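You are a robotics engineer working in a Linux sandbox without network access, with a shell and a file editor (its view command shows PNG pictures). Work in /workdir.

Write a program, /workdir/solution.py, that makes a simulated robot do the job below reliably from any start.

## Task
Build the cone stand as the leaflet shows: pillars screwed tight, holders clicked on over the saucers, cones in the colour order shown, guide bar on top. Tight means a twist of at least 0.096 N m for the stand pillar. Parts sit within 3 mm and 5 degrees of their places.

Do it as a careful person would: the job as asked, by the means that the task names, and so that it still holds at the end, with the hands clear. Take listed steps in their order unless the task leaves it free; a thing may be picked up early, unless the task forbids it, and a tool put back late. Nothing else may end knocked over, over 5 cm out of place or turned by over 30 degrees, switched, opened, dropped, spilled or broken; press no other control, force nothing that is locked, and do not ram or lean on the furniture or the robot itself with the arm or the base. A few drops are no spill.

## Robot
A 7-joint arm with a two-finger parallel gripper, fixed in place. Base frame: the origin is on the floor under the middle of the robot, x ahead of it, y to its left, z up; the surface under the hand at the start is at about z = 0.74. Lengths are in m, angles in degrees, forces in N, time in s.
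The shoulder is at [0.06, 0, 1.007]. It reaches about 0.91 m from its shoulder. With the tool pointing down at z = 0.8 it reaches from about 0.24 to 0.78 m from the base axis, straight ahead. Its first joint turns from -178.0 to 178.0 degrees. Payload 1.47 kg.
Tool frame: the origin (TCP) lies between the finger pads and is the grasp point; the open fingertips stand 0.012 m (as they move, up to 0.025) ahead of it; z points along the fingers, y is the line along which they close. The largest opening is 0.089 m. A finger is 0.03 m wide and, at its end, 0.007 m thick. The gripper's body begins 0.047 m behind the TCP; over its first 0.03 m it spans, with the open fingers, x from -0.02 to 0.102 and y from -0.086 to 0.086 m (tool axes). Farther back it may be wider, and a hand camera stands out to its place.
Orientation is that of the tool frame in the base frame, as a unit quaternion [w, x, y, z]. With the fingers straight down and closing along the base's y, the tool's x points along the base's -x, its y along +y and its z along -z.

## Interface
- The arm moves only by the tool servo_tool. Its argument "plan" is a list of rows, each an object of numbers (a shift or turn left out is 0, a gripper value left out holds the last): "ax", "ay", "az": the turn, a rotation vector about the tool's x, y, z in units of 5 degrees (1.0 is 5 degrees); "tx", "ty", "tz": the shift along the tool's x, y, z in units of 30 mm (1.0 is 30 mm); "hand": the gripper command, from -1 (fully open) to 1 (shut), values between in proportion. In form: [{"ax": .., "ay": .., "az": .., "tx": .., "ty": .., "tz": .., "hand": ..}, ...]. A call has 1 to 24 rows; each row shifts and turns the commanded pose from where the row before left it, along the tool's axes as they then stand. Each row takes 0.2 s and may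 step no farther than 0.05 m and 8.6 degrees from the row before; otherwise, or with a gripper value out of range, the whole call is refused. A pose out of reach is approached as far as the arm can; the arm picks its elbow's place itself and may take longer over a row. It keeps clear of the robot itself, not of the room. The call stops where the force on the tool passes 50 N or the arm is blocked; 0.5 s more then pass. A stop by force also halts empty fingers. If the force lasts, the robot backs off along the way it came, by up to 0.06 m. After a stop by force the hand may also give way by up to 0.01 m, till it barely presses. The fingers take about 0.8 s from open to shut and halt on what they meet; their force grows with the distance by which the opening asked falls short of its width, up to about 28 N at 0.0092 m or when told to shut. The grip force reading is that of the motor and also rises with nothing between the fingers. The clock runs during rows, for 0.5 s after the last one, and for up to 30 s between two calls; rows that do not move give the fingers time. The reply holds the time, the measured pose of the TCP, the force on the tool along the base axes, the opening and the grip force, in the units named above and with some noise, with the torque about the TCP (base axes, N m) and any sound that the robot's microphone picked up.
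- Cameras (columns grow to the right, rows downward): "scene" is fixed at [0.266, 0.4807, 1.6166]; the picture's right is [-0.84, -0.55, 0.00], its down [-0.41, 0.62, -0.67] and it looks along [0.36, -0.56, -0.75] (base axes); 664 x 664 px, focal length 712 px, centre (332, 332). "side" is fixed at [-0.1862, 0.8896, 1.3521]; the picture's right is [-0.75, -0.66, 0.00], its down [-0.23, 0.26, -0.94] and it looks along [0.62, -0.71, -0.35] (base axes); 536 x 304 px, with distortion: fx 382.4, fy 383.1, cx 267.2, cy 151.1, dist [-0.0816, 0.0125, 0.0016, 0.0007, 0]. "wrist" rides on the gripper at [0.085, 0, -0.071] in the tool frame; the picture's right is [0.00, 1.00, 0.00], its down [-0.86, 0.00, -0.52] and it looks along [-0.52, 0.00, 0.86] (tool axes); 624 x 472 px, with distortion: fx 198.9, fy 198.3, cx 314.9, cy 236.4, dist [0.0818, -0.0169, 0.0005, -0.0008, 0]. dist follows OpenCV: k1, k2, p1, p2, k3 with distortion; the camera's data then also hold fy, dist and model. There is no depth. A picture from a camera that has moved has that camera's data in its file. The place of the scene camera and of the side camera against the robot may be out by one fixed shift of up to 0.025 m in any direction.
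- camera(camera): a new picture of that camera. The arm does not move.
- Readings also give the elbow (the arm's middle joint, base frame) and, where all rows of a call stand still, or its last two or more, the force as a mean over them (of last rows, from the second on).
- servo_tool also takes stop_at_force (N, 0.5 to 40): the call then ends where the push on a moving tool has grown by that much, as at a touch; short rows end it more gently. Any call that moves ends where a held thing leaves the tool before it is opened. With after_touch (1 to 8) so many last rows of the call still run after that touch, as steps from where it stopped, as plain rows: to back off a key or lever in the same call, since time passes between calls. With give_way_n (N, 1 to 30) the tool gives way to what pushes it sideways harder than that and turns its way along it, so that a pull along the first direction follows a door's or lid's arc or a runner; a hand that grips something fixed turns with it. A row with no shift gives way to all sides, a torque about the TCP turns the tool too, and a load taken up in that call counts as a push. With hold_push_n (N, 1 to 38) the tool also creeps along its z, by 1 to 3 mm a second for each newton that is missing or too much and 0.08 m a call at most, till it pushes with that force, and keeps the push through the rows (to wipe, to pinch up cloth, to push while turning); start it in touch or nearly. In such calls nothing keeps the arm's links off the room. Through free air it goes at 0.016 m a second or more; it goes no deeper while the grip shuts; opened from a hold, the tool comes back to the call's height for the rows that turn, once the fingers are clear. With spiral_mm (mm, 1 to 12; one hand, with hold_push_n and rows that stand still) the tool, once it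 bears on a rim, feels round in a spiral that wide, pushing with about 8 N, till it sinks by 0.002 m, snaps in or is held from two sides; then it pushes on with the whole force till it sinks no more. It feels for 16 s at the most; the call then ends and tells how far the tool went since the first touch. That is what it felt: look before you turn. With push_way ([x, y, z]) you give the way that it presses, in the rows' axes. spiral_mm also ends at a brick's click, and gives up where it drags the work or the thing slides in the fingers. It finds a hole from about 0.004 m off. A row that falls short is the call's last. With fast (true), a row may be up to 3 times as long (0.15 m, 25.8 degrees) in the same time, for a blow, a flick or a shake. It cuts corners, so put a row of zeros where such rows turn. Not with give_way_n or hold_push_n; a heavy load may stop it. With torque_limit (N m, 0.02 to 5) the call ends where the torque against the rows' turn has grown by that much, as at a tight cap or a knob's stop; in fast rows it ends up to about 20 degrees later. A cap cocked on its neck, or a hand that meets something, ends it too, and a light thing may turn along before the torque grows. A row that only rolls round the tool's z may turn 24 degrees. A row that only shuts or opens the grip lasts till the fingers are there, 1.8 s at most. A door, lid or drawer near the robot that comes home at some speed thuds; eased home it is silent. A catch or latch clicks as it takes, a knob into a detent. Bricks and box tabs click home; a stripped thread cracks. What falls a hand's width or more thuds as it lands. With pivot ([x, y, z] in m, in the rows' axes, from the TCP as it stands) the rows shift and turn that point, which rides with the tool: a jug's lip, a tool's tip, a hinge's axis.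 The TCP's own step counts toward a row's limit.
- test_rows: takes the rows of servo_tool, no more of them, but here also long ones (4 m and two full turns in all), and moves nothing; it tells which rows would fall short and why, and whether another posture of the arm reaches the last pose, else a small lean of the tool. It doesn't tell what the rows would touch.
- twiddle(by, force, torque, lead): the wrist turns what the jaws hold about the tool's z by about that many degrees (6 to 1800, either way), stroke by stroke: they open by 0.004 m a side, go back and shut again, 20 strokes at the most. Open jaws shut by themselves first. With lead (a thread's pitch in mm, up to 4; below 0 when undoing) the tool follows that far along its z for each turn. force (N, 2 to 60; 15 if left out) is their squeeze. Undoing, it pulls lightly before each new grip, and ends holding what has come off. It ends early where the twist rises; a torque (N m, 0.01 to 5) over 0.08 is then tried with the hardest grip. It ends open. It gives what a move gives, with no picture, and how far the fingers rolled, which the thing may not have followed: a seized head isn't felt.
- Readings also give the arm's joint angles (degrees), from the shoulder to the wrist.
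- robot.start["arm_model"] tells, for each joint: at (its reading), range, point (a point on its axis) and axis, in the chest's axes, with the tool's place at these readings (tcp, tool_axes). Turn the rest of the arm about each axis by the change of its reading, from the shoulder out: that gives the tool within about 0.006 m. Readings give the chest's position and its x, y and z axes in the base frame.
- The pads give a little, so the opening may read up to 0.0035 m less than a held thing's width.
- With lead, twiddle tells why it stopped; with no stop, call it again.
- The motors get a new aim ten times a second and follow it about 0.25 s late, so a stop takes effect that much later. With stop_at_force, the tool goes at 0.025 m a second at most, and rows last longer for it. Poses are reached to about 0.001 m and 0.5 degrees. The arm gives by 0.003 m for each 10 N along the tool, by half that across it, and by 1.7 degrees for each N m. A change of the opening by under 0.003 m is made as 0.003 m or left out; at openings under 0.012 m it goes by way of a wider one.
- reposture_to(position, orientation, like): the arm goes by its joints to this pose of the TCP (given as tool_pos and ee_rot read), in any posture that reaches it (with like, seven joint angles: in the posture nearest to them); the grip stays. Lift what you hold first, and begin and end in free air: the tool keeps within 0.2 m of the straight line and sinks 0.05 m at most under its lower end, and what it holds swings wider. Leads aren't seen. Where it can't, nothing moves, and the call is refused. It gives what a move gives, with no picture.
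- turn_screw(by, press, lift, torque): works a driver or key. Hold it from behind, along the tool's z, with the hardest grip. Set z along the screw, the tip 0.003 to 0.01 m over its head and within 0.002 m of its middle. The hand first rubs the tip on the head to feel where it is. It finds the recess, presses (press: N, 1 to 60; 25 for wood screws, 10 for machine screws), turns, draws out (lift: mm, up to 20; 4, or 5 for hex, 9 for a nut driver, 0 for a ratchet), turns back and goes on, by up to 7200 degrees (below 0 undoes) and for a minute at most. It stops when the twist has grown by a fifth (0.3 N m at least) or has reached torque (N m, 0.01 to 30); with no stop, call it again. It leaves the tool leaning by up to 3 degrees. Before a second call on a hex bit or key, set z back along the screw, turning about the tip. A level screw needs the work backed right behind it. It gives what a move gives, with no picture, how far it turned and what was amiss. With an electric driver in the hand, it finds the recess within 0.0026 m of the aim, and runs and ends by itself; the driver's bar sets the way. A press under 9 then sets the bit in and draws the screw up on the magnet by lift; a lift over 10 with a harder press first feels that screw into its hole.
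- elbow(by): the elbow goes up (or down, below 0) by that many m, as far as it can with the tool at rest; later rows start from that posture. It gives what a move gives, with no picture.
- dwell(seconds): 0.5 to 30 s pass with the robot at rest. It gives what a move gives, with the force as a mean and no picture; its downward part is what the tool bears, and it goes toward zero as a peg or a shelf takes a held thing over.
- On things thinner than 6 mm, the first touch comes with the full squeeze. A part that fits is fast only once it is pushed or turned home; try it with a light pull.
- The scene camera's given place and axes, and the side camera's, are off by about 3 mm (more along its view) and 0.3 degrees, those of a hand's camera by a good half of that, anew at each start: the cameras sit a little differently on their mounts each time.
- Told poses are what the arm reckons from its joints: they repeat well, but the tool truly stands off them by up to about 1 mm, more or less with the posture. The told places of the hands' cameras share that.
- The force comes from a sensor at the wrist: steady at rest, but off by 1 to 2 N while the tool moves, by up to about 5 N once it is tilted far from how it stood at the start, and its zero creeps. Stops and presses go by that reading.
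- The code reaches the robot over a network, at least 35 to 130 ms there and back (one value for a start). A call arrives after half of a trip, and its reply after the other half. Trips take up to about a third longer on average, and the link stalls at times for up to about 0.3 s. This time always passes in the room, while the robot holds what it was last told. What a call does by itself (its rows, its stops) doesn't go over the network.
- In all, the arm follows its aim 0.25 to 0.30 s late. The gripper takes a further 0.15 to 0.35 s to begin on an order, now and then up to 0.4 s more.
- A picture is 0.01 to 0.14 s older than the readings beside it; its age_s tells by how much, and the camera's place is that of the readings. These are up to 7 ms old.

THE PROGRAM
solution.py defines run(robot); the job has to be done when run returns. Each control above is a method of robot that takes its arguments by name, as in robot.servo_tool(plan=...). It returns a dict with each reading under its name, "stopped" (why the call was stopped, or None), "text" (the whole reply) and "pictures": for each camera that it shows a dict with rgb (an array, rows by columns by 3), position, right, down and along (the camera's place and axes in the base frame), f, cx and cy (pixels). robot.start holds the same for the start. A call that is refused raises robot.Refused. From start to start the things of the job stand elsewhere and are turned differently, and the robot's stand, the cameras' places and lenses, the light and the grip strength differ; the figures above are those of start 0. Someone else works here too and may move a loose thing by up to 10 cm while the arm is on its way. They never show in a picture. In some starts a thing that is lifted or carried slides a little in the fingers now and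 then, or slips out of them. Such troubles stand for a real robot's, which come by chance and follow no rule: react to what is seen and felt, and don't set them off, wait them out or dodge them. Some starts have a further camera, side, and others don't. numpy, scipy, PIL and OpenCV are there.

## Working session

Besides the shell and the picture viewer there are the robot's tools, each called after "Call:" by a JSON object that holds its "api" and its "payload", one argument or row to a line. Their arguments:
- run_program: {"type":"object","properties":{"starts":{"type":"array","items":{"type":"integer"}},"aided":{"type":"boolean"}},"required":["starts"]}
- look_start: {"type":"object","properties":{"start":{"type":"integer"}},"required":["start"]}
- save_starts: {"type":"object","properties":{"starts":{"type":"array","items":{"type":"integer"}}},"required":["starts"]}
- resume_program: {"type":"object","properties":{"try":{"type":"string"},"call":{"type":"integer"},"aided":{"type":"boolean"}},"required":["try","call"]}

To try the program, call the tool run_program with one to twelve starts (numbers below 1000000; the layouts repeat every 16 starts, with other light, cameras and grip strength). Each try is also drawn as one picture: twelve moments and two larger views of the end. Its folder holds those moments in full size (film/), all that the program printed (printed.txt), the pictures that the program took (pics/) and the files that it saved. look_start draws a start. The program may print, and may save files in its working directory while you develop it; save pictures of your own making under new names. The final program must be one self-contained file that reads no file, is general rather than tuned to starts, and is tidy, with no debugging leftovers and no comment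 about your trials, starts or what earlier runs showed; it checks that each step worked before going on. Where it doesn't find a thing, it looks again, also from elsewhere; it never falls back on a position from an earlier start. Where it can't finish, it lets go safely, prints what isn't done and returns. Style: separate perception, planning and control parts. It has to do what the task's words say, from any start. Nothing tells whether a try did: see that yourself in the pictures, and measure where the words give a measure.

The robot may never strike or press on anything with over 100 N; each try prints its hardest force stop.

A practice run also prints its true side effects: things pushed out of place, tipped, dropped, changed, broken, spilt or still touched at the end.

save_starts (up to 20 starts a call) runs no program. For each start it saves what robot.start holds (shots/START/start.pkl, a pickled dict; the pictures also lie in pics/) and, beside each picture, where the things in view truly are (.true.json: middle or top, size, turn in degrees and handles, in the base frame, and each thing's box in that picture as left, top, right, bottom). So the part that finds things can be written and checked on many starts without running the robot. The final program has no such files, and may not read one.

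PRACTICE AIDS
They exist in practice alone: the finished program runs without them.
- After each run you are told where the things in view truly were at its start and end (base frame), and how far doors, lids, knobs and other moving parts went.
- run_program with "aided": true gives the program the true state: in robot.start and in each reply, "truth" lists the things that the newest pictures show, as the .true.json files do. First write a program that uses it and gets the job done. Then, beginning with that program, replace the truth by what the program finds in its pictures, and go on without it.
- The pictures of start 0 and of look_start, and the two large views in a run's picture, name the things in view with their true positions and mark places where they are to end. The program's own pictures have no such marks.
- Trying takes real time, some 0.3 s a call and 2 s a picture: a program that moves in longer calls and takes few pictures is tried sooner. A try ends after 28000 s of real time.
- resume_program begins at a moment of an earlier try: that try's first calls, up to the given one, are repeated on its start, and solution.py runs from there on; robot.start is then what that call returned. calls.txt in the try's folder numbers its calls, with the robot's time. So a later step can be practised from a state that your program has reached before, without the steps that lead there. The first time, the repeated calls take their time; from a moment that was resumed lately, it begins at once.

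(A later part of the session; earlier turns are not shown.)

```bash
cd /workdir && wc -l src/*.py && ls runs | tail -8 && awk 'length>105 {print FILENAME": "FNR}' src/*.py
```

```text
   137 src/a_geometry.py
   141 src/b_kit.py
   128 src/c_robot.py
   901 src/d_perception.py
   590 src/e_planning.py
   184 src/f_control.py
   456 src/g_job.py
  2537 total
041_start68
041_start70
042_start65
042_start69
042_start71
042_start72
042_start74
042_start75
src/d_perception.py: 701
src/d_perception.py: 706
```

```bash
cd /workdir && cat src/g_job.py
```

```text
# ======================================================================================
# The job
# ======================================================================================

SURVEY = [(0.40, azimuth, 1.02, 25) for azimuth in (-35, 0, 35)]  # radius, azimuth, height, lean
SURVEY += [(0.66, azimuth, 1.0, 18) for azimuth in (35, 0, -35)]
STRAIGHT_WRIST = [(0.55, 1.15, 40), (0.6, 1.15, 55), (0.62, 1.3, 70)]  # radius, height, lean
TIGHT_TORQUE = 0.13
LEAST_TURN = 720.0  # a pillar that stops sooner has jammed on its thread
LEAD_INS = {"pillar": 0.005, "holder": 0.030}  # how far over their seats they stand till fastened
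PECKS = lathe((0, 0), sides=1) + lathe((0.0016, 0), (0.0032, 0), sides=6) + [
    apply(turn("z", 30), offset) for offset in lathe((0.0028, 0), sides=6)]  # round a pin, to find it
MOST_TROUBLES, MOST_MOVES = 30, 120
MOST_FAILURES = 6  # with one part in the hand


def survey_pose(radius, azimuth, height, lean, aside=0):
    return around_shoulder(radius, azimuth + aside, height) @ pointing(0, lean)


def free_pose(tool):
    """A pose high over the table, on the side where the tool is."""
    return survey_pose(0.42, np.clip(bearing(tool[:3, 3] - SHOULDER), -35, 35), 1.06, 0)


def is_at(part, place):
    return distance(part.pose, place) < 0.003 and part.tilt < 6


class Builder:
    def __init__(self, robot):
        self.arm, self.scene = Arm(robot), Scene()
        self.planner = Planner(self.scene, Chain(robot.start, self.arm.tool))
        self.asides = itertools.cycle((0, 10, -10))
        self.colours = None
        self.move = None  # the one under way
        self.stale = False  # whether the table has to be looked over again
        self.unfastened = None  # a part that stands on the base, yet to be screwed or pressed home
        self.turned = 0.0  # how far that part has been screwed
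        self.dead_ends = 0  # how often no move was found

    # ----- looking and travelling -----

    def has_lost_grip(self):
        return self.scene.held and self.arm.opening < self.move.grip.width - 0.008

    def check_grip(self):
        if self.has_lost_grip():
            raise Trouble(f"the {self.scene.held.kind.name} has slipped")

    def look(self):
        self.check_grip()
        view = self.arm.view()
        if self.scene.held:
            self.scene.track_held(view)
            view.leave_out(self.scene.held)
        return view

    def watch(self):
        """A new view, which must agree with what is known of the loose parts."""
        view = self.look()
        if part := self.scene.moved_part(view):
            raise Moved(f"the {part.kind.name} has left its place")
        return view

    def watch_base(self, earlier=()):
        view = self.watch()
        if not self.scene.track_base([*earlier, view]):
            raise Moved("the base is not where it was")
        return view

    def travel(self, goal):
        legs = self.planner.route(self.arm.tool, goal, self.arm.opening, self.arm.joints)
        if legs is None:
            raise Trouble("there is no clear way for the hand")
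        self.arm.traverse([tool for leg in legs for tool in leg + leg[-1:]])

    def untwist(self):
        """Brings the arm back to its plain posture, high over the table."""
        arm = self.arm
        if not arm.is_twisted():
            return
        free = shift(z=0.08 if self.scene.held else 0.0) @ free_pose(arm.tool)
        try:
            self.travel(lifted(arm.tool, free[2, 3]) if arm.is_flipped() else free)
        except Trouble:
            self.check_grip()
        arm.climb(free[2, 3] - 0.02)
        if not arm.reposture(free):
            azimuth = bearing(free[:3, 3] - SHOULDER)
            if any(arm.reposture(survey_pose(radius, azimuth, *rest))
                   for radius, *rest in STRAIGHT_WRIST):
                arm.reposture(free)

    def survey(self):
        """Views of the whole table, from other places than the last time."""
        views, aside = [], next(self.asides)
        for place in SURVEY[:3 if self.scene.held else 6]:
            self.travel(survey_pose(*place, aside))
            views.append(self.look())
        return views

    def base_views(self):
        views = []
        for heading in (-90, 0, 90):
            place = shift(*self.scene.one("base").middle[:2], 1.0)
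            self.travel(place @ pointing(heading, 10) @ shift(-0.02))
            views.append(self.look())
        return views

    def explore(self):
        """Finds all things, calibrates the camera on them and reads the leaflet."""
        scene, views = self.scene, []
        self.arm.reposture(free_pose(self.arm.tool))
        for _ in range(3):
            views = views[-9:] + self.survey()
            scene.take_stock(views)
            base, leaflet = scene.one("base"), scene.one("leaflet")
            if base and leaflet:
                views += self.base_views()
                scene.calibrate(views)
                scene.take_stock(views)
                self.colours = read_colour_order(leaflet, views) or self.colours
            if self.colours and not scene.missing():
                break
        if not self.colours:
            raise Trouble("the base was not found, or the leaflet could not be read")

    # ----- handling one part -----

    def close_in(self, move):
        """Brings the open hand over a part, looking at it twice; returns the pose to grasp it in."""
        part, arm = move.part, self.arm
        self.untwist()
        arm.open_to(move.opening)
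        views, tool = [], move.pick
        for height in (0.11, 0.04):
            hover = lifted(tool, tool[2, 3] + height)
            if views:
                arm.move([hover], 0.015)
            else:
                with self.planner.attempt(tool):
                    self.travel(hover)
            views.append(self.watch())
            if not self.scene.refine(part, views):
                raise Moved(f"the {part.kind.name} is not where it was")
            part.pose = spun_like(part, move.pick @ move.grip.in_tool)
            tool = part.pose @ inverse(move.grip.in_tool)
        return tool, views

    def pick(self, move, seats):
        """Takes a part, unless a close look shows it the other way round, or already on a seat."""
        part, arm = move.part, self.arm
        tool, views = self.close_in(move)
        if self.scene.tell_ends(part, views):
            return
        for name, seat in seats:
            seated = self.scene.one("base").pose @ seat
            if name == part.kind.name and name not in LEAD_INS and is_at(part, seated):
                part.seat = seat
                return
        arm.align(shift(z=arm.tool[2, 3] - tool[2, 3]) @ tool)
        with self.planner.attempt(tool):
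            if arm.lower(tool) > 0.003:
                raise Trouble(f"the hand met something on its way to the {part.kind.name}")
            arm.shut()
            if abs(arm.opening - move.grip.width) > 0.005:
                arm.open_to(max(move.opening, arm.opening + 0.01))
                raise Trouble(f"the fingers did not get the {part.kind.name}")
        self.move, move.origin = move, part.pose
        self.scene.grasp(part, arm.tool)
        arm.lift(0.04)
        self.look()

    def release(self, play):
        self.check_grip()
        self.arm.open_to(self.arm.opening + play)
        self.scene.release(self.arm.tool)

    def bring_over(self, move, height):
        """Carries the held part to just over that height above its goal; returns the goal."""
        arm, views = self.arm, []
        for stage in range(3):
            goal = self.planner.goal_of(move, arm.tool if stage else None)
            if goal is None:
                raise Trouble(f"there is no room to put the {move.part.kind.name} down as it is held")
            tool = goal @ inverse(self.scene.in_tool)
            hover = lifted(tool, tool[2, 3] + height + (0.008 if stage else 0.035))
            if stage == 0 or angle_between(hover[:3, 0], arm.tool[:3, 0]) > 12:
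                self.travel(hover)
            elif stage == 1 and (left := arm.lower(hover)) > 0.002:
                self.scene.note_sag(arm.tool, left + 0.008)
                arm.lift(0.008)
            else:
                arm.align(hover)
            if stage < 2:
                views.append(self.watch() if move.goals else self.watch_base(views))
        return goal

    def set_down(self, move):
        part, goal = move.part, self.bring_over(move, 0.0)
        if self.arm.lower(shift(z=-0.008) @ goal @ inverse(self.scene.in_tool), 3.0) > 0.016:
            raise Moved(f"the {part.kind.name} met something on its way down")
        self.release(0.018)
        part.pose, part.slack = goal, FLAT
        self.arm.rise(0.06)
        self.stale = part.tilt > 3 or move.failures > 0  # it may topple or roll

    def thread_on(self, tool, entry, lead_in):
        """Lowers the held part along its pin, whose tip meets it at entry over the tool's goal."""
        goal, on_pin = shift(z=-0.003) @ tool, 0.003 + (entry + lead_in) / 2
        left = self.arm.lower(goal)
        for count, offset in enumerate(PECKS):
            self.check_grip()
            if left < lead_in + 0.008 or (left < on_pin and count >= 2):
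                break
            left = self.arm.peck(pose(offset) @ goal)
        return left < on_pin

    def find_stud(self, tool):
        """Pecks about with the held pillar till it sinks deeper than where it met the stud's top."""
        goal = shift(z=-0.003) @ tool
        top = self.arm.peck(goal @ shift(y=0.004))
        for offset in PECKS:
            self.check_grip()
            sunk = top - self.arm.peck(pose(offset) @ goal)
            if abs(sunk) > 0.003:  # if it is higher, it has slid; if much deeper, it is beside the stud
                return 0 < sunk < 0.0075
            top -= min(sunk, 0)
        return False

    def mount(self, move):
        part, base, name = move.part, self.scene.one("base"), family(move.part.kind)
        entry, lead_in = ENTRY_HEIGHTS[name] - move.seat[2, 3], LEAD_INS.get(name, 0.0)
        goal = self.bring_over(move, entry)
        tool = goal @ inverse(self.scene.in_tool)
        if not (self.find_stud(tool) if name == "pillar" else self.thread_on(tool, entry, lead_in)):
            raise Trouble(f"the {part.kind.name} did not go on")
        self.release(0.022 if name == "pillar" else 0.012)
        if not part.kind.round:
            move.seat = inverse(base.pose) @ goal
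        if lead_in:
            self.note_unfastened(move)
        else:
            self.arm.rise(0.07)
            if not self.scene.confirm_seated(part, move.seat, self.watch_base()):
                raise Trouble(f"the {part.kind.name} is not seen on its seat")
            part.seat = move.seat
            self.scene.follow_base()

    def note_unfastened(self, move):
        move.part.seat = move.seat @ shift(z=LEAD_INS[move.part.kind.name])
        self.unfastened, self.turned = move.part, 0.0
        self.scene.follow_base()

    def fasten(self, part):
        home = self.screw_tight(part) if part.kind.name == "pillar" else self.click_home(part)
        part.seat, self.unfastened = self.move.seat if home else None, None
        self.scene.follow_base()
        if not home:
            raise Trouble(f"the {part.kind.name} could not be fastened")
        self.arm.rise(0.07)
        self.watch_base()

    def screw_tight(self, pillar):
        """Turns a pillar down by its head till the torque rises; False if it never does."""
        arm = self.arm
        if distance(arm.tool, self.planner.screwing_pose(pillar)) > 0.005 or not arm.is_set_to_roll():
            arm.rise(0.07)
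            arm.open_to(0.04)
            self.travel(shift(z=0.06) @ self.planner.screwing_pose(pillar))
            self.watch_base()
            tool = self.planner.screwing_pose(pillar)
            arm.align(shift(z=arm.tool[2, 3] - tool[2, 3]) @ tool)
            if arm.lower(tool) > 0.003:
                raise Trouble("the hand met something on its way to the pillar")
        for _ in range(5):
            angle, tight = arm.screw(1800, TIGHT_TORQUE)
            self.turned += angle
            if tight and self.turned > LEAST_TURN:
                return True
            if tight:
                arm.screw(-self.turned - 120, 2 * TIGHT_TORQUE)
                self.turned = 0.0
        return False

    def click_home(self, holder):
        """Presses a holder down with the shut fingertips; False if it is not on its spindle."""
        arm, base = self.arm, self.scene.one("base")
        arm.rise(0.04)
        arm.shut()
        tool = self.planner.press_pose(base.pose @ self.move.seat, holder)
        if tool is None:
            raise Trouble("there is no room to press the holder")
        self.travel(shift(z=0.045) @ tool)
        arm.align(shift(z=0.04) @ tool)
        arm.lower(shift(z=-0.002) @ tool)
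        if arm.tool[2, 3] > tool[2, 3] + 0.003:
            snapped = arm.press()
            if arm.tool[2, 3] > tool[2, 3] + 0.003:
                raise Trouble("the holder does not go home")
            if snapped:
                return True
        arm.rise(0.07)
        return self.scene.confirm_seated(holder, self.move.seat, self.look())

    # ----- when things go wrong -----

    def let_go(self):
        """Opens the hand; what it may still hold is first lowered onto whatever lies under it."""
        arm, holding = self.arm, self.arm.opening > 0.002
        if holding:
            arm.lower(shift(z=TABLE + 0.02 - arm.tool[2, 3]) @ arm.tool, 2.0)
        arm.open_to(arm.opening + 0.025)
        self.scene.release(arm.tool)
        if holding:
            arm.rise(0.06)

    def shove_free(self, parts):
        """Moves a part that cannot be gripped a little way, with the shut fingertips."""
        arm, shoves = self.arm, list(filter(None, map(self.planner.plan_shove, parts)))
        if not shoves:
            return
        _, part, tool, way = min(shoves, key=lambda shove: shove.cost)
        self.planner.setbacks.append(tool)
        self.untwist()
        arm.shut()
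        self.travel(lifted(tool, tool[2, 3] + 0.06))
        before = part.middle
        if self.scene.refine(part, [self.watch()]):
            tool = pose(part.middle - before) @ tool
            arm.align(shift(z=0.02) @ tool)
            if arm.lower(tool) < 0.01:
                arm.shove(way)

    def leave_caught(self):
        """Lets go of a part that cannot be lifted; if it has taken hold on a pin, it stays there."""
        part, base = self.scene.held, self.scene.one("base")
        self.release(0.02)
        for name, seat in self.open_steps()[0]:
            if name in LEAD_INS and np.linalg.norm((part.pose - base.pose @ seat)[:2, 3]) < 0.01:
                self.move.seat = seat
                self.note_unfastened(self.move)

    def recover(self, trouble):
        """Gets the hand clear; looks the table over again, unless a held part only needs a new try."""
        arm, scene, move = self.arm, self.scene, self.move
        if isinstance(trouble, Caught):
            self.leave_caught()
        if scene.held and not self.has_lost_grip():
            arm.lift(0.05)
        else:
            arm.follow([lifted(arm.tool, arm.tool[2, 3] + 0.07)], 0.012)
        if self.has_lost_grip() or (scene.held and move.failures >= MOST_FAILURES):
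            self.let_go()
        self.untwist()
        if self.stale or isinstance(trouble, Moved) or not scene.held:
            self.look_over()
        if scene.held:
            self.planner.setbacks.append(move.pick)
            move.failures += 1
            move.goals = self.planner.goals_after_failure(move)

    def look_over(self):
        """Finds the loose things anew; a part that fell may also have landed on its pin."""
        self.stale, base = True, self.scene.one("base")
        hints = [Thing(KINDS[name], base.pose @ seat @ shift(z=LEAD_INS.get(name, 0.0)))
                 for name, seat in self.open_steps()[0]]
        views = self.survey()
        self.scene.take_stock(views, hints)
        if self.scene.missing() and not self.scene.held:
            self.scene.take_stock(views + self.survey() + self.base_views(), hints)
        self.stale = False

    def give_up(self):
        """Puts down what the hand holds, and takes the hand clear."""
        arm = self.arm
        if self.scene.held:
            try:
                self.move.goals = self.planner.any_goals(self.scene.held)
                self.set_down(self.move)
            except Trouble:
                self.let_go()
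        arm.follow([lifted(arm.tool, max(arm.tool[2, 3], 1.0))], 0.012)

    # ----- the steps -----

    def steps(self):
        """The leaflet's steps, each a list of (kind of part, its seat in the frame of the base)."""
        steps = [[("pillar", at) for at in STUDS], [("saucer", at) for at in SPINDLES],
                 [("holder", at) for at in SPINDLES],
                 [(colour + " cone", at) for colour, at in zip(self.colours, SPINDLES)],
                 [("bar", SPINDLES[1])]]
        return [[(name, shift(*at, SEAT_HEIGHTS[family(KINDS[name])])) for name, at in step]
                for step in steps]

    def open_steps(self):
        """The steps that are not done yet, with the seats that are still empty."""
        steps = [[(name, seat) for name, seat in step
                  if not any(distance(part.seat, seat) < 0.001 for part in self.scene.mounted(name))]
                 for step in self.steps()]
        return [step for step in steps if step]

    def advance(self, seats):
        """Makes the easiest move towards filling one of the seats."""
        if not (self.scene.held or self.unfastened):
            parts = [part for name in dict(seats) for part in self.scene.loose(name)]
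            moves = [self.planner.plan(part, [seat for name, seat in seats if name == part.kind.name])
                     for part in parts]
            if not any(moves):
                self.dead_ends += 1
                if self.dead_ends > 1:
                    self.shove_free(parts)
                raise Trouble("no part for the next step is found within reach")
            self.pick(min(filter(None, moves), key=lambda move: move.cost), seats)
        if self.scene.held:
            (self.set_down if self.move.goals else self.mount)(self.move)
        if self.unfastened:
            self.fasten(self.unfastened)

    def build(self):
        self.explore()
        troubles, trouble = 0, None
        for _ in range(MOST_MOVES):
            if not self.open_steps():
                self.arm.follow([lifted(self.arm.tool, self.arm.tool[2, 3] + 0.08)], 0.02)
                return
            try:
                if trouble:
                    self.recover(trouble)
                elif self.stale:
                    self.look_over()
                else:
                    self.advance(self.open_steps()[0])
                trouble = None
            except Trouble as new_trouble:
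                troubles, trouble = troubles + 1, new_trouble
                if troubles > MOST_TROUBLES:
                    raise
        raise Trouble("it takes too many moves")

    def undone(self):
        if not self.colours:
            return ["all parts"]
        return [name for step in self.open_steps() for name, _ in step]


def run(robot):
    builder = Builder(robot)
    try:
        builder.build()
    except (Trouble, robot.Refused) as reason:
        builder.give_up()
        print(f"Stopped: {reason}. Not mounted: {', '.join(builder.undone()) or 'nothing'}.")
    else:
        print("The cone stand is built.")
```

```bash
cd /workdir && cat src/e_planning.py
```

```text
# ======================================================================================
# Planning
# ======================================================================================

LEAST_GAP = 0.0012
TRAVEL_GAP = 0.018
MOST_ROUTES = 40
BATCH = 150  # tool poses that are checked at a time
SHOVE_LENGTH = 0.05
SHOVE_ANGLES = [side + angle for side in (0, 180) for angle in (-10, 0, 10, 30, 60, 90, 120, 150)]
SHOVE_BITE = 0.0035  # how far under a part's top the fingertips are sent
SHOVE_DEPTH = 0.0015  # and then further; the arm's give makes that some 5 N
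EASY_SPOT = np.array([0.5, 0.0, TABLE])  # the middle of what the hand reaches well
SEAT_HEIGHTS = {"pillar": BASE_TOP, "saucer": BASE_TOP, "holder": 0.020, "cone": 0.020,
                "bar": BASE_TOP + PILLAR_SHOULDER}
ENTRY_HEIGHTS = {"pillar": STUD_TOP, "saucer": SPINDLE_TOP, "holder": SPINDLE_TOP, "cone": 0.070,
                 "bar": BASE_TOP + PILLAR_LENGTH}


def family(kind):
    return kind.name.split()[-1]


@dataclass(eq=False)
class Grip:
    """A way to hold a part: its pose in the tool, and its width between the pads."""
    in_tool: np.ndarray
    width: float
    cost: float
    mounts: bool = False  # fit for putting the part on the base
    stands: bool = False  # fit for standing the part on its foot


def across(height, lean, offset, depth, width):
    """A part's pose in the tool with its axis across the closing direction.

    The axis leans that much from the fingers; its point at that height lies at that
    offset from the middle of the pads and at that depth behind the fingertips.
    """
    return shift(offset, 0, fingertip_reach(width) - depth) @ turn("y", 180 + lean) @ shift(z=-height)


def by_corner(height, lean, bite, width):
    """Like across, for a lying part: the lower corner of the pads passes its axis by bite."""
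    corner = -0.015 * np.sign(np.sin(np.radians(2 * lean)))
    return (shift(corner, 0, fingertip_reach(width)) @ turn("y", 180 + lean)
            @ shift(-bite * np.sign(lean), 0, -height))


def both_ways(*values):
    return sorted({sign * value for value in values for sign in (1, -1)})


def side_grips(height, width, depths):
    """Grips for a round part that lies on its side."""
    return [Grip(across(height, lean, offset, depth, width), width,
                 40 * (max(depths) - depth) + 25 * abs(offset) + abs(abs(lean) - 50) / 150
                 + 0.1 * (lean > 0), stands=abs(lean) <= 62)
            for lean in both_ways(42, 52, 62, 80, 96, 112, 126, 140) for offset in both_ways(0, 0.007)
            for depth in depths]


def saucer_grips(upright, leans):
    """Grips by the rim, for a saucer that lies flat, either side up, or leans on something."""
    edgewise = [Grip(across(0.006, lean, 0, depth, 0.058), 0.058, 50 * (0.014 - depth))
                for lean in both_ways(*range(30, 151, 15)) for depth in (0.005, 0.009, 0.014)]
    if upright:
        return edgewise + [
            Grip(across(0.012, lean, offset, depth, 0.058), 0.058,
                 150 * (0.009 - depth) + 30 * abs(offset) + abs(lean) / 40, True, True)
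            for lean in leans for offset in both_ways(0, 0.007) for depth in (0.006, 0.0075, 0.009)]
    return edgewise + [
        Grip(across(height, 180 + lean, 0.013 * np.sign(lean), 0.002, 0.058), 0.058,
             150 * (0.007 - height) + abs(abs(lean) - 50) / 100)
        for lean in both_ways(0, 20, 38, 42, 50, 56, 62) for height in (0.004, 0.0055, 0.007)]


@functools.lru_cache(maxsize=None)
def grips_for(name, attitude):
    leans, upright = both_ways(0, 7, 13, 20), attitude == "upright"
    if name == "saucer":
        return saucer_grips(upright, leans)
    if name == "holder" and upright:
        return [Grip(across(0.05, lean, offset, 0.024, 0.029), 0.029,
                     30 * abs(offset) + abs(lean) / 30, abs(lean) <= 20, True)
                for lean in leans + both_ways(35) for offset in both_ways(0, 0.005)]
    if name == "holder":
        endwise = turn("x", 90) @ shift(z=-0.025)
        lengthwise = [Grip(shift(offset, 0, fingertip_reach(0.05) - depth) @ endwise, 0.05,
                           0.5 + 60 * (0.008 - depth) + 25 * abs(offset))
                      for offset in both_ways(0, 0.007) for depth in (-0.004, 0.002, 0.008)]
        return side_grips(0.027, 0.031, (0.004, 0.007, 0.011)) + lengthwise
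    if name == "cone" and upright:
        return [Grip(across(0.066, lean, 0, 0.006, 0.045), 0.045, abs(lean) / 30, abs(lean) <= 30, True)
                for lean in leans + both_ways(30, 40, 50)]
    if name == "cone":
        return side_grips(0.06, 0.047, (0.005, 0.01, 0.016))
    if name == "pillar" and upright:
        return [Grip(across(0.145, lean, 0, 0.025, 0.017), 0.017, abs(lean) / 15, True, True)
                for lean in leans + both_ways(30)]
    if name == "pillar":
        return [Grip(by_corner(height, lean, bite, 0.018), 0.018,
                     150 * (0.007 - bite) + 5 * abs(height - 0.105) + 1.0 * (height < 0.06),
                     abs(lean) < 55 and height > 0.06, abs(lean) < 65 and height > 0.06)
                for lean in both_ways(42, 50, 60, 75, 89, 105, 120, 130, 140)
                for height in (0.045, 0.065, 0.085, 0.105, 0.125) for bite in (0.004, 0.007)]
    return [Grip(across(0.008, lean, 0, depth, 0.02) @ shift(offset), 0.02,
                 80 * (0.011 - depth) + abs(lean) / 20 + 25 * abs(offset), abs(offset) < 0.07)
            for lean in leans + both_ways(30, 40) for depth in (0.006, 0.008, 0.011)
            for offset in both_ways(0, 0.02, 0.04, 0.06, 0.09, 0.12, 0.135)]


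def spins_of(thing):
    """The turns about its own axis that leave a part as it is, for the fingers."""
    if thing.kind.name == "bar":
        return 0, 180
    return range(0, 360, 60 if thing.kind.name == "pillar" and thing.attitude == "upright" else 15)


def squared_up(thing):
    """The thing's pose; for a round one, spun so that its y axis is level."""
    if not thing.kind.round:
        return thing.pose
    lean, tilt = (thing.pose[:3, 2], thing.tilt) if thing.tilt > 1 else (thing.middle - SHOULDER, 0)
    return pose(thing.pose[:3, 3]) @ turn("z", bearing(lean)) @ turn("y", tilt)


def spun_like(part, frame):
    """The part's pose, spun about its own axis to come nearest to the given frame."""
    if part.kind.round:
        swing = np.cross(frame[:3, 2], part.pose[:3, 2])
        return pose(part.pose[:3, 3], cv2.Rodrigues(swing)[0] @ frame[:3, :3])
    return min((part.pose @ turn("z", spin) for spin in spins_of(part)),
               key=lambda spun: np.linalg.norm(rotation_between(frame, spun)))


def on_table(kind, spot, heading, tilt):
    """The pose in which a part touches the table under its middle at that spot."""
    frame = pose(spot) @ turn("z", heading) @ turn("y", tilt) @ pose(-kind.middle)
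    return shift(z=TABLE - apply(frame, kind.corners)[:, 2].min()) @ frame


def carried_spheres(kind, in_tool):
    """Spheres that cover a held part, in the tool frame; a pillar gets room to slide down."""
    sizes = np.ptp(kind.corners, axis=0)
    longest = np.argmax(sizes)
    shares = np.linspace(-0.55 if kind.name == "pillar" else -0.45, 0.45, 2 + int(sizes.max() / 0.018))
    steps = np.outer(shares, sizes * np.eye(3)[longest])
    radius = np.sort(sizes)[1] / 2 + 0.002
    if kind.name == "saucer":
        steps, radius = lathe((0.008, 0), (0.022, 0), sides=12), 0.0105
    return np.c_[apply(in_tool, kind.middle + steps), np.full(len(steps), radius)]


def separations(part, others):
    """Roughly how far a part is from each of the others; below zero where they overlap."""
    return np.array([min(other.gap(part.edge_points).min(), part.gap(other.edge_points).min())
                     for other in others])


def long_axis(part):
    return part.pose[:3, np.argmax(np.ptp(part.kind.corners, axis=0))]


def along_middle(part):
    """A part's middle and, if it is long, some points to either side of that."""
    shares = both_ways(0, 0.3, 0.6) if part.kind.radius > 0.08 else [0]
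    return [part.middle + share * part.kind.radius * long_axis(part) for share in shares]


def top_points(part):
    """The highest points of a part, along its middle."""
    points, tops = part.edge_points, []
    for spot in along_middle(part):
        near = points[np.linalg.norm((points - spot)[:, :2], axis=1) < 0.034]
        highest = near[near[:, 2] > near[:, 2].max() - 0.002]
        tops.append(np.r_[highest[:, :2].mean(axis=0), highest[:, 2].max()])
    return tops


Shove = collections.namedtuple("Shove", "cost part tool way")


@dataclass
class Move:
    """Take a part in a grip and bring it to its seat, or to a better resting pose."""
    part: Thing
    grip: Grip
    pick: np.ndarray
    opening: float
    seat: np.ndarray
    resting_goals: callable  # gives resting poses with their costs; None if the part goes to its seat
    goals: tuple  # what it gave
    cost: float
    origin: np.ndarray = None  # where the part lay when it was taken
    failures: int = 0


class Planner:
    def __init__(self, scene, chain):
        self.scene, self.chain = scene, chain
        self.setbacks = []  # tool poses at which something went wrong
        self.stuck_at = []  # places at which a part could not be gripped

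    @contextlib.contextmanager
    def attempt(self, tool):
        """Notes a tool pose as a setback, unless what is done within ends without trouble."""
        self.setbacks.append(tool)
        yield
        self.setbacks.pop()

    # ----- clearances -----

    def gaps(self, tools, spheres, skip=()):
        """For each tool pose, the least gap to the ground and to the other things."""
        if len(tools) > BATCH:
            return np.hstack([self.gaps(tools[first:first + BATCH], spheres, skip)
                              for first in range(0, len(tools), BATCH)])
        arm, _, spare, _ = arm_posture(tools)
        centres = np.einsum("nij,sj->nsi", tools[:, :3, :3], spheres[:, :3]) + tools[:, None, :3, 3]
        centres = np.concatenate([centres, arm[..., :3]], axis=1)
        radii = np.r_[spheres[:, 3], arm[0, :, 3]]
        ground = np.where(spare > LEAST_SPARE, (centres[..., 2] - radii).min(axis=1) - TABLE, -1.0)
        things = np.full(len(tools), 0.05)
        for thing in self.scene.things:
            live = np.flatnonzero(np.minimum(ground, things) > 0)
            if thing in skip or thing is self.scene.held or not len(live):
                continue
            local = apply(inverse(thing.pose), centres[live])
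            low, high = thing.kind.corners.min(axis=0), thing.kind.corners.max(axis=0)
            near = np.maximum(low - local, local - high).max(axis=-1) - radii < 0.03
            gap = np.full(near.shape, np.inf)
            gap[near] = np.min([solid.gap(local[near]) for solid in thing.kind.solids], axis=0)
            least = ground if thing.kind.colour == "wood" else things
            least[live] = np.minimum(least[live], (gap - radii).min(axis=1))
        return ground, things

    def cloth_depth(self, tools, spheres):
        centres = np.einsum("nij,sj->nsi", tools[:, :3, :3], spheres[:, :3]) + tools[:, None, :3, 3]
        cells = (centres[..., 1::-1] - (GRID_Y[0], GRID_X[0])) / CELL
        heights = sample(np.float32(self.scene.cloth_height), cells)
        depths = np.where(heights > 0, TABLE + heights - centres[..., 2] + spheres[:, 3], 0)
        return depths.max(axis=1).clip(0)

    def costs(self, tools, width, opening, part):
        """How awkward each tool pose is, with the fingers anywhere from width to opening."""
        tools = np.reshape(tools, (-1, 4, 4))
        lean = np.degrees(np.arccos(np.clip(-tools[:, 2, 2], -1, 1)))
        costs = np.full(len(tools), np.inf)
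        raised = arm_posture(shift(z=0.04) @ tools)
        usable = np.flatnonzero((lean < 66) & (raised.spare > PLANNED_SPARE)
                                & (np.abs(raised.last_joint) < LAST_JOINT_RANGE))
        if len(usable):
            tools = tools[usable]
            spheres = np.vstack([hand_spheres(opening), finger_spheres(round(width, 3))])
            ground, things = self.gaps(tools, spheres, [part])
            cost = (0.4 * np.exp(-ground.clip(0) / 0.002) + 3 * np.exp(-things.clip(0) / 0.004)
                    + 25 * self.cloth_depth(tools, spheres) + (lean[usable] / 70) ** 2
                    + raised.strain[usable])
            for setback in self.setbacks:
                unlike = np.square((tools - setback)[:, :3] / (0.4, 0.4, 0.2, 0.03)).sum(axis=(1, 2))
                cost += 1.5 * np.exp(-unlike)
            costs[usable] = np.where(np.minimum(ground, things) > LEAST_GAP, cost, np.inf)
        return costs

    # ----- picking and placing -----

    def picks(self, part, grips):
        """For each grip, the best (cost, tool pose, opening) at which to take the part."""
        frames = np.array([squared_up(part) @ turn("z", spin) for spin in spins_of(part)])
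        best = {}
        for width in {grip.width for grip in grips}:
            group = [grip for grip in grips if grip.width == width]
            tools = np.array([frames @ inverse(grip.in_tool) for grip in group])
            sideways = np.abs(tools[..., 2, 1])
            for play, extra in ((0.02, 0.0), (0.011, 0.4)):
                costs = self.costs(tools, width, width + play, part).reshape(sideways.shape)
                for grip, row, poses in zip(group, costs + extra + 1.5 * sideways, tools):
                    if row.min() < best.get(grip, (np.inf,))[0]:
                        best[grip] = (row.min(), poses[row.argmin()], width + play)
        return best

    def best_goal(self, part, grip, in_tool, goals, extras, near=None):
        """The least awkward (cost, end pose) for a part in a grip; near is a tool pose to keep to."""
        tools = np.array(goals) @ inverse(in_tool)
        costs = self.costs(tools, grip.width, grip.width + 0.012, part) + extras
        if near is not None:
            costs += np.linalg.norm((tools - near)[:, :3] * (0.5, 0.5, 0.5, 3), axis=(1, 2))
        return costs.min(), goals[costs.argmin()]

    def goal_of(self, move, near=None):
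        """Where the held part is to end, as it now sits in the fingers; None if there is no room."""
        goals, extras = move.goals or self.seat_goals(move.part, move.seat)
        for drop in (0.0, 0.003, 0.007) if goals else ():  # it may be let go a little early
            cost, goal = self.best_goal(move.part, move.grip, self.scene.in_tool, shift(z=drop) @ goals,
                                        extras, near)
            if np.isfinite(cost):
                return shift(z=-drop) @ goal
        return None

    def seat_goals(self, part, seat):
        """Poses on the seat; a saucer may also be let go at a slant, and falls flat by itself."""
        seated = self.scene.one("base").pose @ seat
        spins = (0, 180) if part.kind.name == "bar" else range(0, 360, 15)
        ways = list(itertools.product(spins, both_ways(0, 7, 14) if part.kind.name == "saucer" else [0]))
< truncated lines 306-329 >
...nd apart and room[k] > min(part.kind.radius, 0.06) + 0.012:
                chosen.append((costs[k], spots[k]))
        return chosen

    def with_room(self, part, entries):
        """Of entries of (pose, cost), those in which the whole part is over bare table, as two lists."""
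        edges = part.kind.solids[0].edge_points
        spots = np.array([apply(goal, edges[::1 + len(edges) // 100]) for goal, _ in entries])
        room = self.room_round(spots.reshape(-1, 3), part).reshape(len(entries), -1) if entries else []
        entries = [entry for entry, gaps in zip(entries, room) if gaps.min() > 0.008]
        return [goal for goal, _ in entries], np.array([cost for _, cost in entries])

    def standing_goals(self, part):
        entries = [(pose(spot) @ turn("z", spin), cost)
                   for cost, spot in self.free_spots(part) for spin in range(0, 360, 30)]
        return self.with_room(part, entries)

    def tilted_goals(self, part, tolls):
        """Poses on the free table; tolls gives the tilts that will do, each with its cost."""
        entries = [(on_table(part.kind, spot, heading, tilt) @ turn("z", spin), cost + toll)
                   for cost, spot in self.free_spots(part) for heading in range(0, 360, 30)
                   for tilt, toll in tolls.items() for spin in (0, 180)]
        return self.with_room(part, entries)

    def tipped_goals(self, part):
        """Poses on its edge from which a flat part falls onto its foot when it is let go."""
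        return self.tilted_goals(part, {tilt: tilt / 40 for tilt in (20, 40, 55, 68, 72, 76)})

    def flat_goals(self, part):
        """Poses with the same side up as now."""
        tilt = min(part.kind.level_tilts, key=lambda tilt: abs(tilt - part.tilt))
        return self.tilted_goals(part, {tilt: 0.0})

    def any_goals(self, part):
        """Poses at any tilt, best those in which the part rests; a pillar is safest lying."""
        rests = part.kind.level_tilts[part.kind.name == "pillar":]
        return self.tilted_goals(part, {tilt: min(abs(tilt - rest) for rest in rests) / 20
                                        for tilt in (*rests, 20, 40, 60, 75, 105, 130, 160)})

    def lying_goals(self, part):
        """Poses on the side from which the part can be stood up next."""
        grips = [grip for grip in grips_for(family(part.kind), "lying") if grip.stands]
        entries = []
        for (cost, spot), heading in itertools.product(self.free_spots(part, 2), range(0, 360, 45)):
            frame = on_table(part.kind, spot, heading, part.kind.level_tilts[1])
            tools = [frame @ turn("z", spin) @ inverse(grip.in_tool)
                     for grip in grips[::5] for spin in (0, 180)]
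            cost += self.costs(tools, grips[0].width, grips[0].width + 0.02, part).min()
            entries += [(frame @ turn("z", spin), cost) for spin in range(0, 360, 45)]
        return self.with_room(part, entries)

    def ways_on(self, part):
        """What may be done with a part next, as (toll, which grips suit, its resting goals)."""
        def any_grip(_):
            return True

        mount = (0.0, lambda grip: grip.mounts, None)
        stand = (1.5, lambda grip: grip.stands, self.standing_goals)
        if part.kind.name == "bar":
            return [mount, (3.0, any_grip, self.flat_goals)]
        if part.kind.name == "saucer":
            return [mount, stand, (2.0, any_grip, self.tipped_goals), (7.0, any_grip, self.flat_goals)]
        return [mount, stand] + [(3.7, any_grip, self.lying_goals)] * (part.attitude != "upright")

    def goals_after_failure(self, move):
        """Where a held part is to go now. After two failures it is put down, to be taken anew."""
        part = move.part
        if move.failures < 2:
            return move.resting_goals and move.resting_goals(part)
        if move.failures > 2:
            return self.any_goals(part)
        if part.kind.name == "pillar" and move.grip.stands:
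            return self.standing_goals(part)
        return [move.origin @ turn("z", spin) for spin in (0, 180)], 0.0

    def is_blocked(self, seat, part):
        """Whether another loose part lies where a part would be on a seat."""
        seated = Thing(part.kind, self.scene.one("base").pose @ seat)
        others = [thing for thing in self.scene.things
                  if thing.kind.loose and thing.seat is None and thing is not part]
        return bool((separations(seated, others) < 0.002).any())

    def plan(self, part, seats):
        """The next move that brings a part towards the first clear one of some seats, or None."""
        seat = min(seats, key=lambda seat: self.is_blocked(seat, part))
        picks = self.picks(part, grips_for(family(part.kind), part.attitude))
        ranked = sorted(picks, key=lambda grip: picks[grip][0] + grip.cost)
        best, blocked = None, self.is_blocked(seat, part)
        for toll, suits, resting_goals in self.ways_on(part):
            goals = None
            for grip in filter(suits, ranked):
                cost = toll + grip.cost + picks[grip][0] + 8.0 * blocked
                if best and cost >= best.cost:
                    break
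                goals = goals or (resting_goals(part) if resting_goals else self.seat_goals(part, seat))
                if not goals[0]:
                    break
                cost += self.best_goal(part, grip, grip.in_tool, *goals)[0]
                if cost < (best.cost if best else np.inf):
                    best = Move(part, grip, *picks[grip][1:], seat, resting_goals,
                                resting_goals and goals, cost)
        return best

    def screwing_pose(self, pillar):
        """The tool straight over a pillar, with the last joint in the middle of its range."""
        top = pose(pillar.pose[:3, 3]) @ turn("z", bearing(pillar.middle - SHOULDER) + 180)
        return top @ inverse(across(0.145, 0, 0, 0.025, 0.017))

    def touch(self, point, part, way=np.zeros(3), beside=False):
        """The best (cost, tool pose) for the shut fingertips at a point on or beside a part.

        From there they have to be free to go on along the way.
        """
        slants = [(lean, offset) for lean in both_ways(0, 6, 12, 18, 24, 36)
                  for offset in ((-0.007, 0, 0.007) if lean == 0 else (0.015 * np.sign(lean),))]
        tips = np.array([inverse(across(0, lean, offset, 0, 0)) for lean, offset in slants])
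        spins = np.array([pose(point) @ turn("z", spin) for spin in range(0, 360, 15)])
        tools = (spins[:, None] @ tips).reshape(-1, 4, 4)
        costs = self.costs(tools, 0, 0, None if beside else part)
        for share in (0.35, 0.7, 1.0) if way.any() else ():
            live = np.isfinite(costs)
            further = self.costs(pose(share * way) @ tools[live], 0, 0, part)
            costs[live] = np.maximum(costs[live], further)
        costs += np.tile([abs(lean) / 30 + 30 * abs(offset) for lean, offset in slants], len(spins))
        return costs.min(), tools[costs.argmin()]

    def press_pose(self, seated, holder):
        """A tool pose with the shut fingertips bearing on the middle of a seated holder's top."""
        cost, tool = self.touch(apply(seated, (0, 0, 0.05)), holder)
        return tool if np.isfinite(cost) else None

    def free_way(self, part, heading):
        """The shift by which a part can slide towards a heading before it meets something."""
        others = [thing for thing in self.scene.things if thing is not part]
        way, now = np.zeros(3), separations(part, others).clip(None, 0.001)
        for length in np.arange(0.005, SHOVE_LENGTH + 0.001, 0.005):
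            further = apply(turn("z", heading), (length, 0, 0))
            moved = Thing(part.kind, pose(further) @ part.pose)
            if now.min() < -0.004 or (separations(moved, others) < now - 0.0015).any():
                break
            way = further
        return way

    def outlook(self, part, way):
        """How hard a part would be to grip, once it has slid along a way."""
        start, others = part.pose, [thing for thing in self.scene.things if thing is not part]
        part.pose = pose(way) @ start
        part.pose = laid_flat(part, level_under(part.middle, others))
        picks = self.picks(part, grips_for(family(part.kind), part.attitude))
        spots = np.array(along_middle(part))
        walls = [solid.gap(apply(inverse(other.pose), spots))
                 for other in others for solid in other.kind.solids
                 if apply(other.pose, solid.corners)[:, 2].max() > spots[0, 2]]
        cost = 5 * np.linalg.norm(part.middle - EASY_SPOT) - 150 * min(np.min(walls, axis=0).max(), 0.05)
        for place in self.stuck_at:
            cost += 2 * np.exp(-np.sum(np.square((part.middle - place) / 0.03)))
        part.pose = start
        return cost + min([pick[0] for pick in picks.values()] + [8.0])

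    def plan_shove(self, part):
        """The push from behind, or else the drag by its top, that leaves a part best placed; or None."""
        self.stuck_at.append(part.middle)
        ways = [share * self.free_way(part, bearing(long_axis(part)) + angle)
                for angle in SHOVE_ANGLES for share in (1.0, 0.5)]
        ways = [(self.outlook(part, way) + abs(way @ long_axis(part)) / np.linalg.norm(way) / 2, way)
                for way in ways if np.linalg.norm(way) > 0.007]
        best, tips = Shove(np.inf, part, None, None), finger_spheres(0.0)
        for outlook, way in sorted(ways, key=lambda entry: entry[0]):
            for top, run_up in itertools.product(top_points(part), (0.016, 0.03, 0.045, 0.0)):
                toll, lead = outlook + (10 * run_up or 1.5), run_up * unit(way)
                if toll < best.cost:
                    point = top - lead - UP * (SHOVE_BITE + SHOVE_DEPTH) * bool(run_up)
                    cost, tool = self.touch(point, part, lead + way, bool(run_up))
                    if toll + cost < best.cost:
                        slack = (part.gap(apply(tool, tips[:, :3])) - tips[:, 3]).min().clip(0, run_up)
                        tool = shift(z=top[2] - SHOVE_BITE - point[2]) @ tool
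                        best = Shove(toll + cost, part, tool, way + slack * unit(way))
        return best if np.isfinite(best.cost) else None

    # ----- travel -----

    def clearance(self, tools, spheres):
        return np.minimum(*self.gaps(tools, spheres)) - self.cloth_depth(tools, spheres)

    def detours(self, start, goal):
        """Ways up, across and down, as (cost, stops), the cheapest first."""
        options = []
        for height in np.arange(min(start[2, 3], goal[2, 3]), 1.2, 0.02):
            ends = [lifted(end, height) for end in (start, goal)]
            for inward, straighten in itertools.product((1.0, 0.62, 0.52, 0.42, 0.32), (False, True)):
                vias = [drawn_in(end, max(height, end[2, 3]), inward, straighten) for end in ends]
                stops = [start, ends[0], *vias, ends[1], goal]
                cost = sum(map(distance, stops, stops[1:])) + 0.4 * straighten + 0.5 * height
                if self.scene.held:  # it is carried low, and not along the table's edge
                    cost += 4 * height + 3 * max(0.36 - min(via[0, 3] for via in vias), 0)
                options.append((cost, stops))
        return sorted(options, key=lambda option: option[0])

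    def route(self, start, goal, opening, angles):
        """Legs of tool poses on the cheapest clear way from start to goal, or None."""
        spheres, ends = hand_spheres(opening), np.array([start, goal])
        if self.scene.held:
            spheres = np.vstack([spheres, carried_spheres(self.scene.held.kind, self.scene.in_tool)])
        end_gaps = self.clearance(ends, spheres).clip(-0.012) - 0.001
        onward = [shift(z=-depth) @ goal for depth in (0.035, 0.07, 0.11) if goal[2, 3] - depth > 0.77]
        best, least, weighed = None, np.inf, 0
        for cost, stops in self.detours(start, goal):
            if cost >= least or weighed == MOST_ROUTES:
                break
            legs = [sweep(a, b) for a, b in zip(stops, stops[1:])]
            poses = np.array([stops[1]] + legs[1] + legs[2] + legs[3])
            if (np.abs(np.diff(arm_posture(poses).last_joint)) < 40).all():
                ranges = np.linalg.norm(poses[:, None, :3, 3] - ends[:, :3, 3], axis=2)
                needed = (end_gaps + 0.15 * ranges).min(axis=1).clip(None, TRAVEL_GAP / 3)
                gaps = np.where(ranges[:, 0] < 0.002, TRAVEL_GAP, self.clearance(poses, spheres))
                cost += 0.1 * np.square(1 - gaps.clip(None, TRAVEL_GAP) / TRAVEL_GAP).sum()
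                if (gaps > needed).all() and cost < least:
                    cost, weighed = cost + self.chain.risk(angles, sum(legs, []) + onward), weighed + 1
                    if cost < least:
                        best, least = [leg for leg in legs if leg], cost
        return best


def lifted(tool, height):
    """The pose raised straight up towards a height, as far as the arm reaches."""
    rise = max(height - tool[2, 3], 0)
    poses = np.tile(tool, (2 + int(rise / 0.005), 1, 1))
    poses[:, 2, 3] += np.linspace(0, rise, len(poses))
    spare = arm_posture(poses).spare
    return poses[np.cumprod(spare[1:] > min(spare[0], PLANNED_SPARE)).sum()]


def drawn_in(tool, height, radius, straighten):
    """The pose at that height, drawn in to at most that far from the shoulder's axis."""
    own_radius, azimuth, _, twist, *swing = polar(tool)
    return from_polar(min(own_radius, radius), azimuth, height, twist,
                      *np.multiply(swing, not straighten))


def polar(tool):
    """Radius and azimuth about the shoulder, height, and twist and swing against that azimuth."""
    outward = tool[:2, 3] - SHOULDER[:2]
    local = turn("z", -bearing(outward))[:3, :3] @ tool[:3, :3]
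    swing = unit(np.cross(-UP, local[:, 2])) * np.radians(angle_between(-UP, local[:, 2]))
    twist = bearing(cv2.Rodrigues(-swing)[0] @ local[:, 0])
    return np.array([np.linalg.norm(outward), bearing(outward), tool[2, 3], twist, *swing])


def from_polar(radius, azimuth, height, twist, *swing):
    lean = pose(rotation=cv2.Rodrigues(np.array(swing))[0])
    return around_shoulder(radius, azimuth, height) @ lean @ pointing(twist)


def sweep(start, goal):
    """Poses from start (left out) to goal, on a way that keeps the arm's posture."""
    first, last = polar(start), polar(goal)
    change = np.abs(last - first)
    way = np.linalg.norm([change[0], np.radians(change[1]) * max(first[0], last[0]), change[2]])
    angle = abs(last[1] - first[1] + last[3] - first[3]) + np.degrees(np.linalg.norm(change[4:]))
    angle += change[1] * max(np.linalg.norm(first[4:]), np.linalg.norm(last[4:]))
    count = int(np.ceil(max(way / 0.028, angle / 7.0) - 1e-3))
    return [from_polar(*step) for step in np.linspace(first, last, count + 1)[1:]]
```

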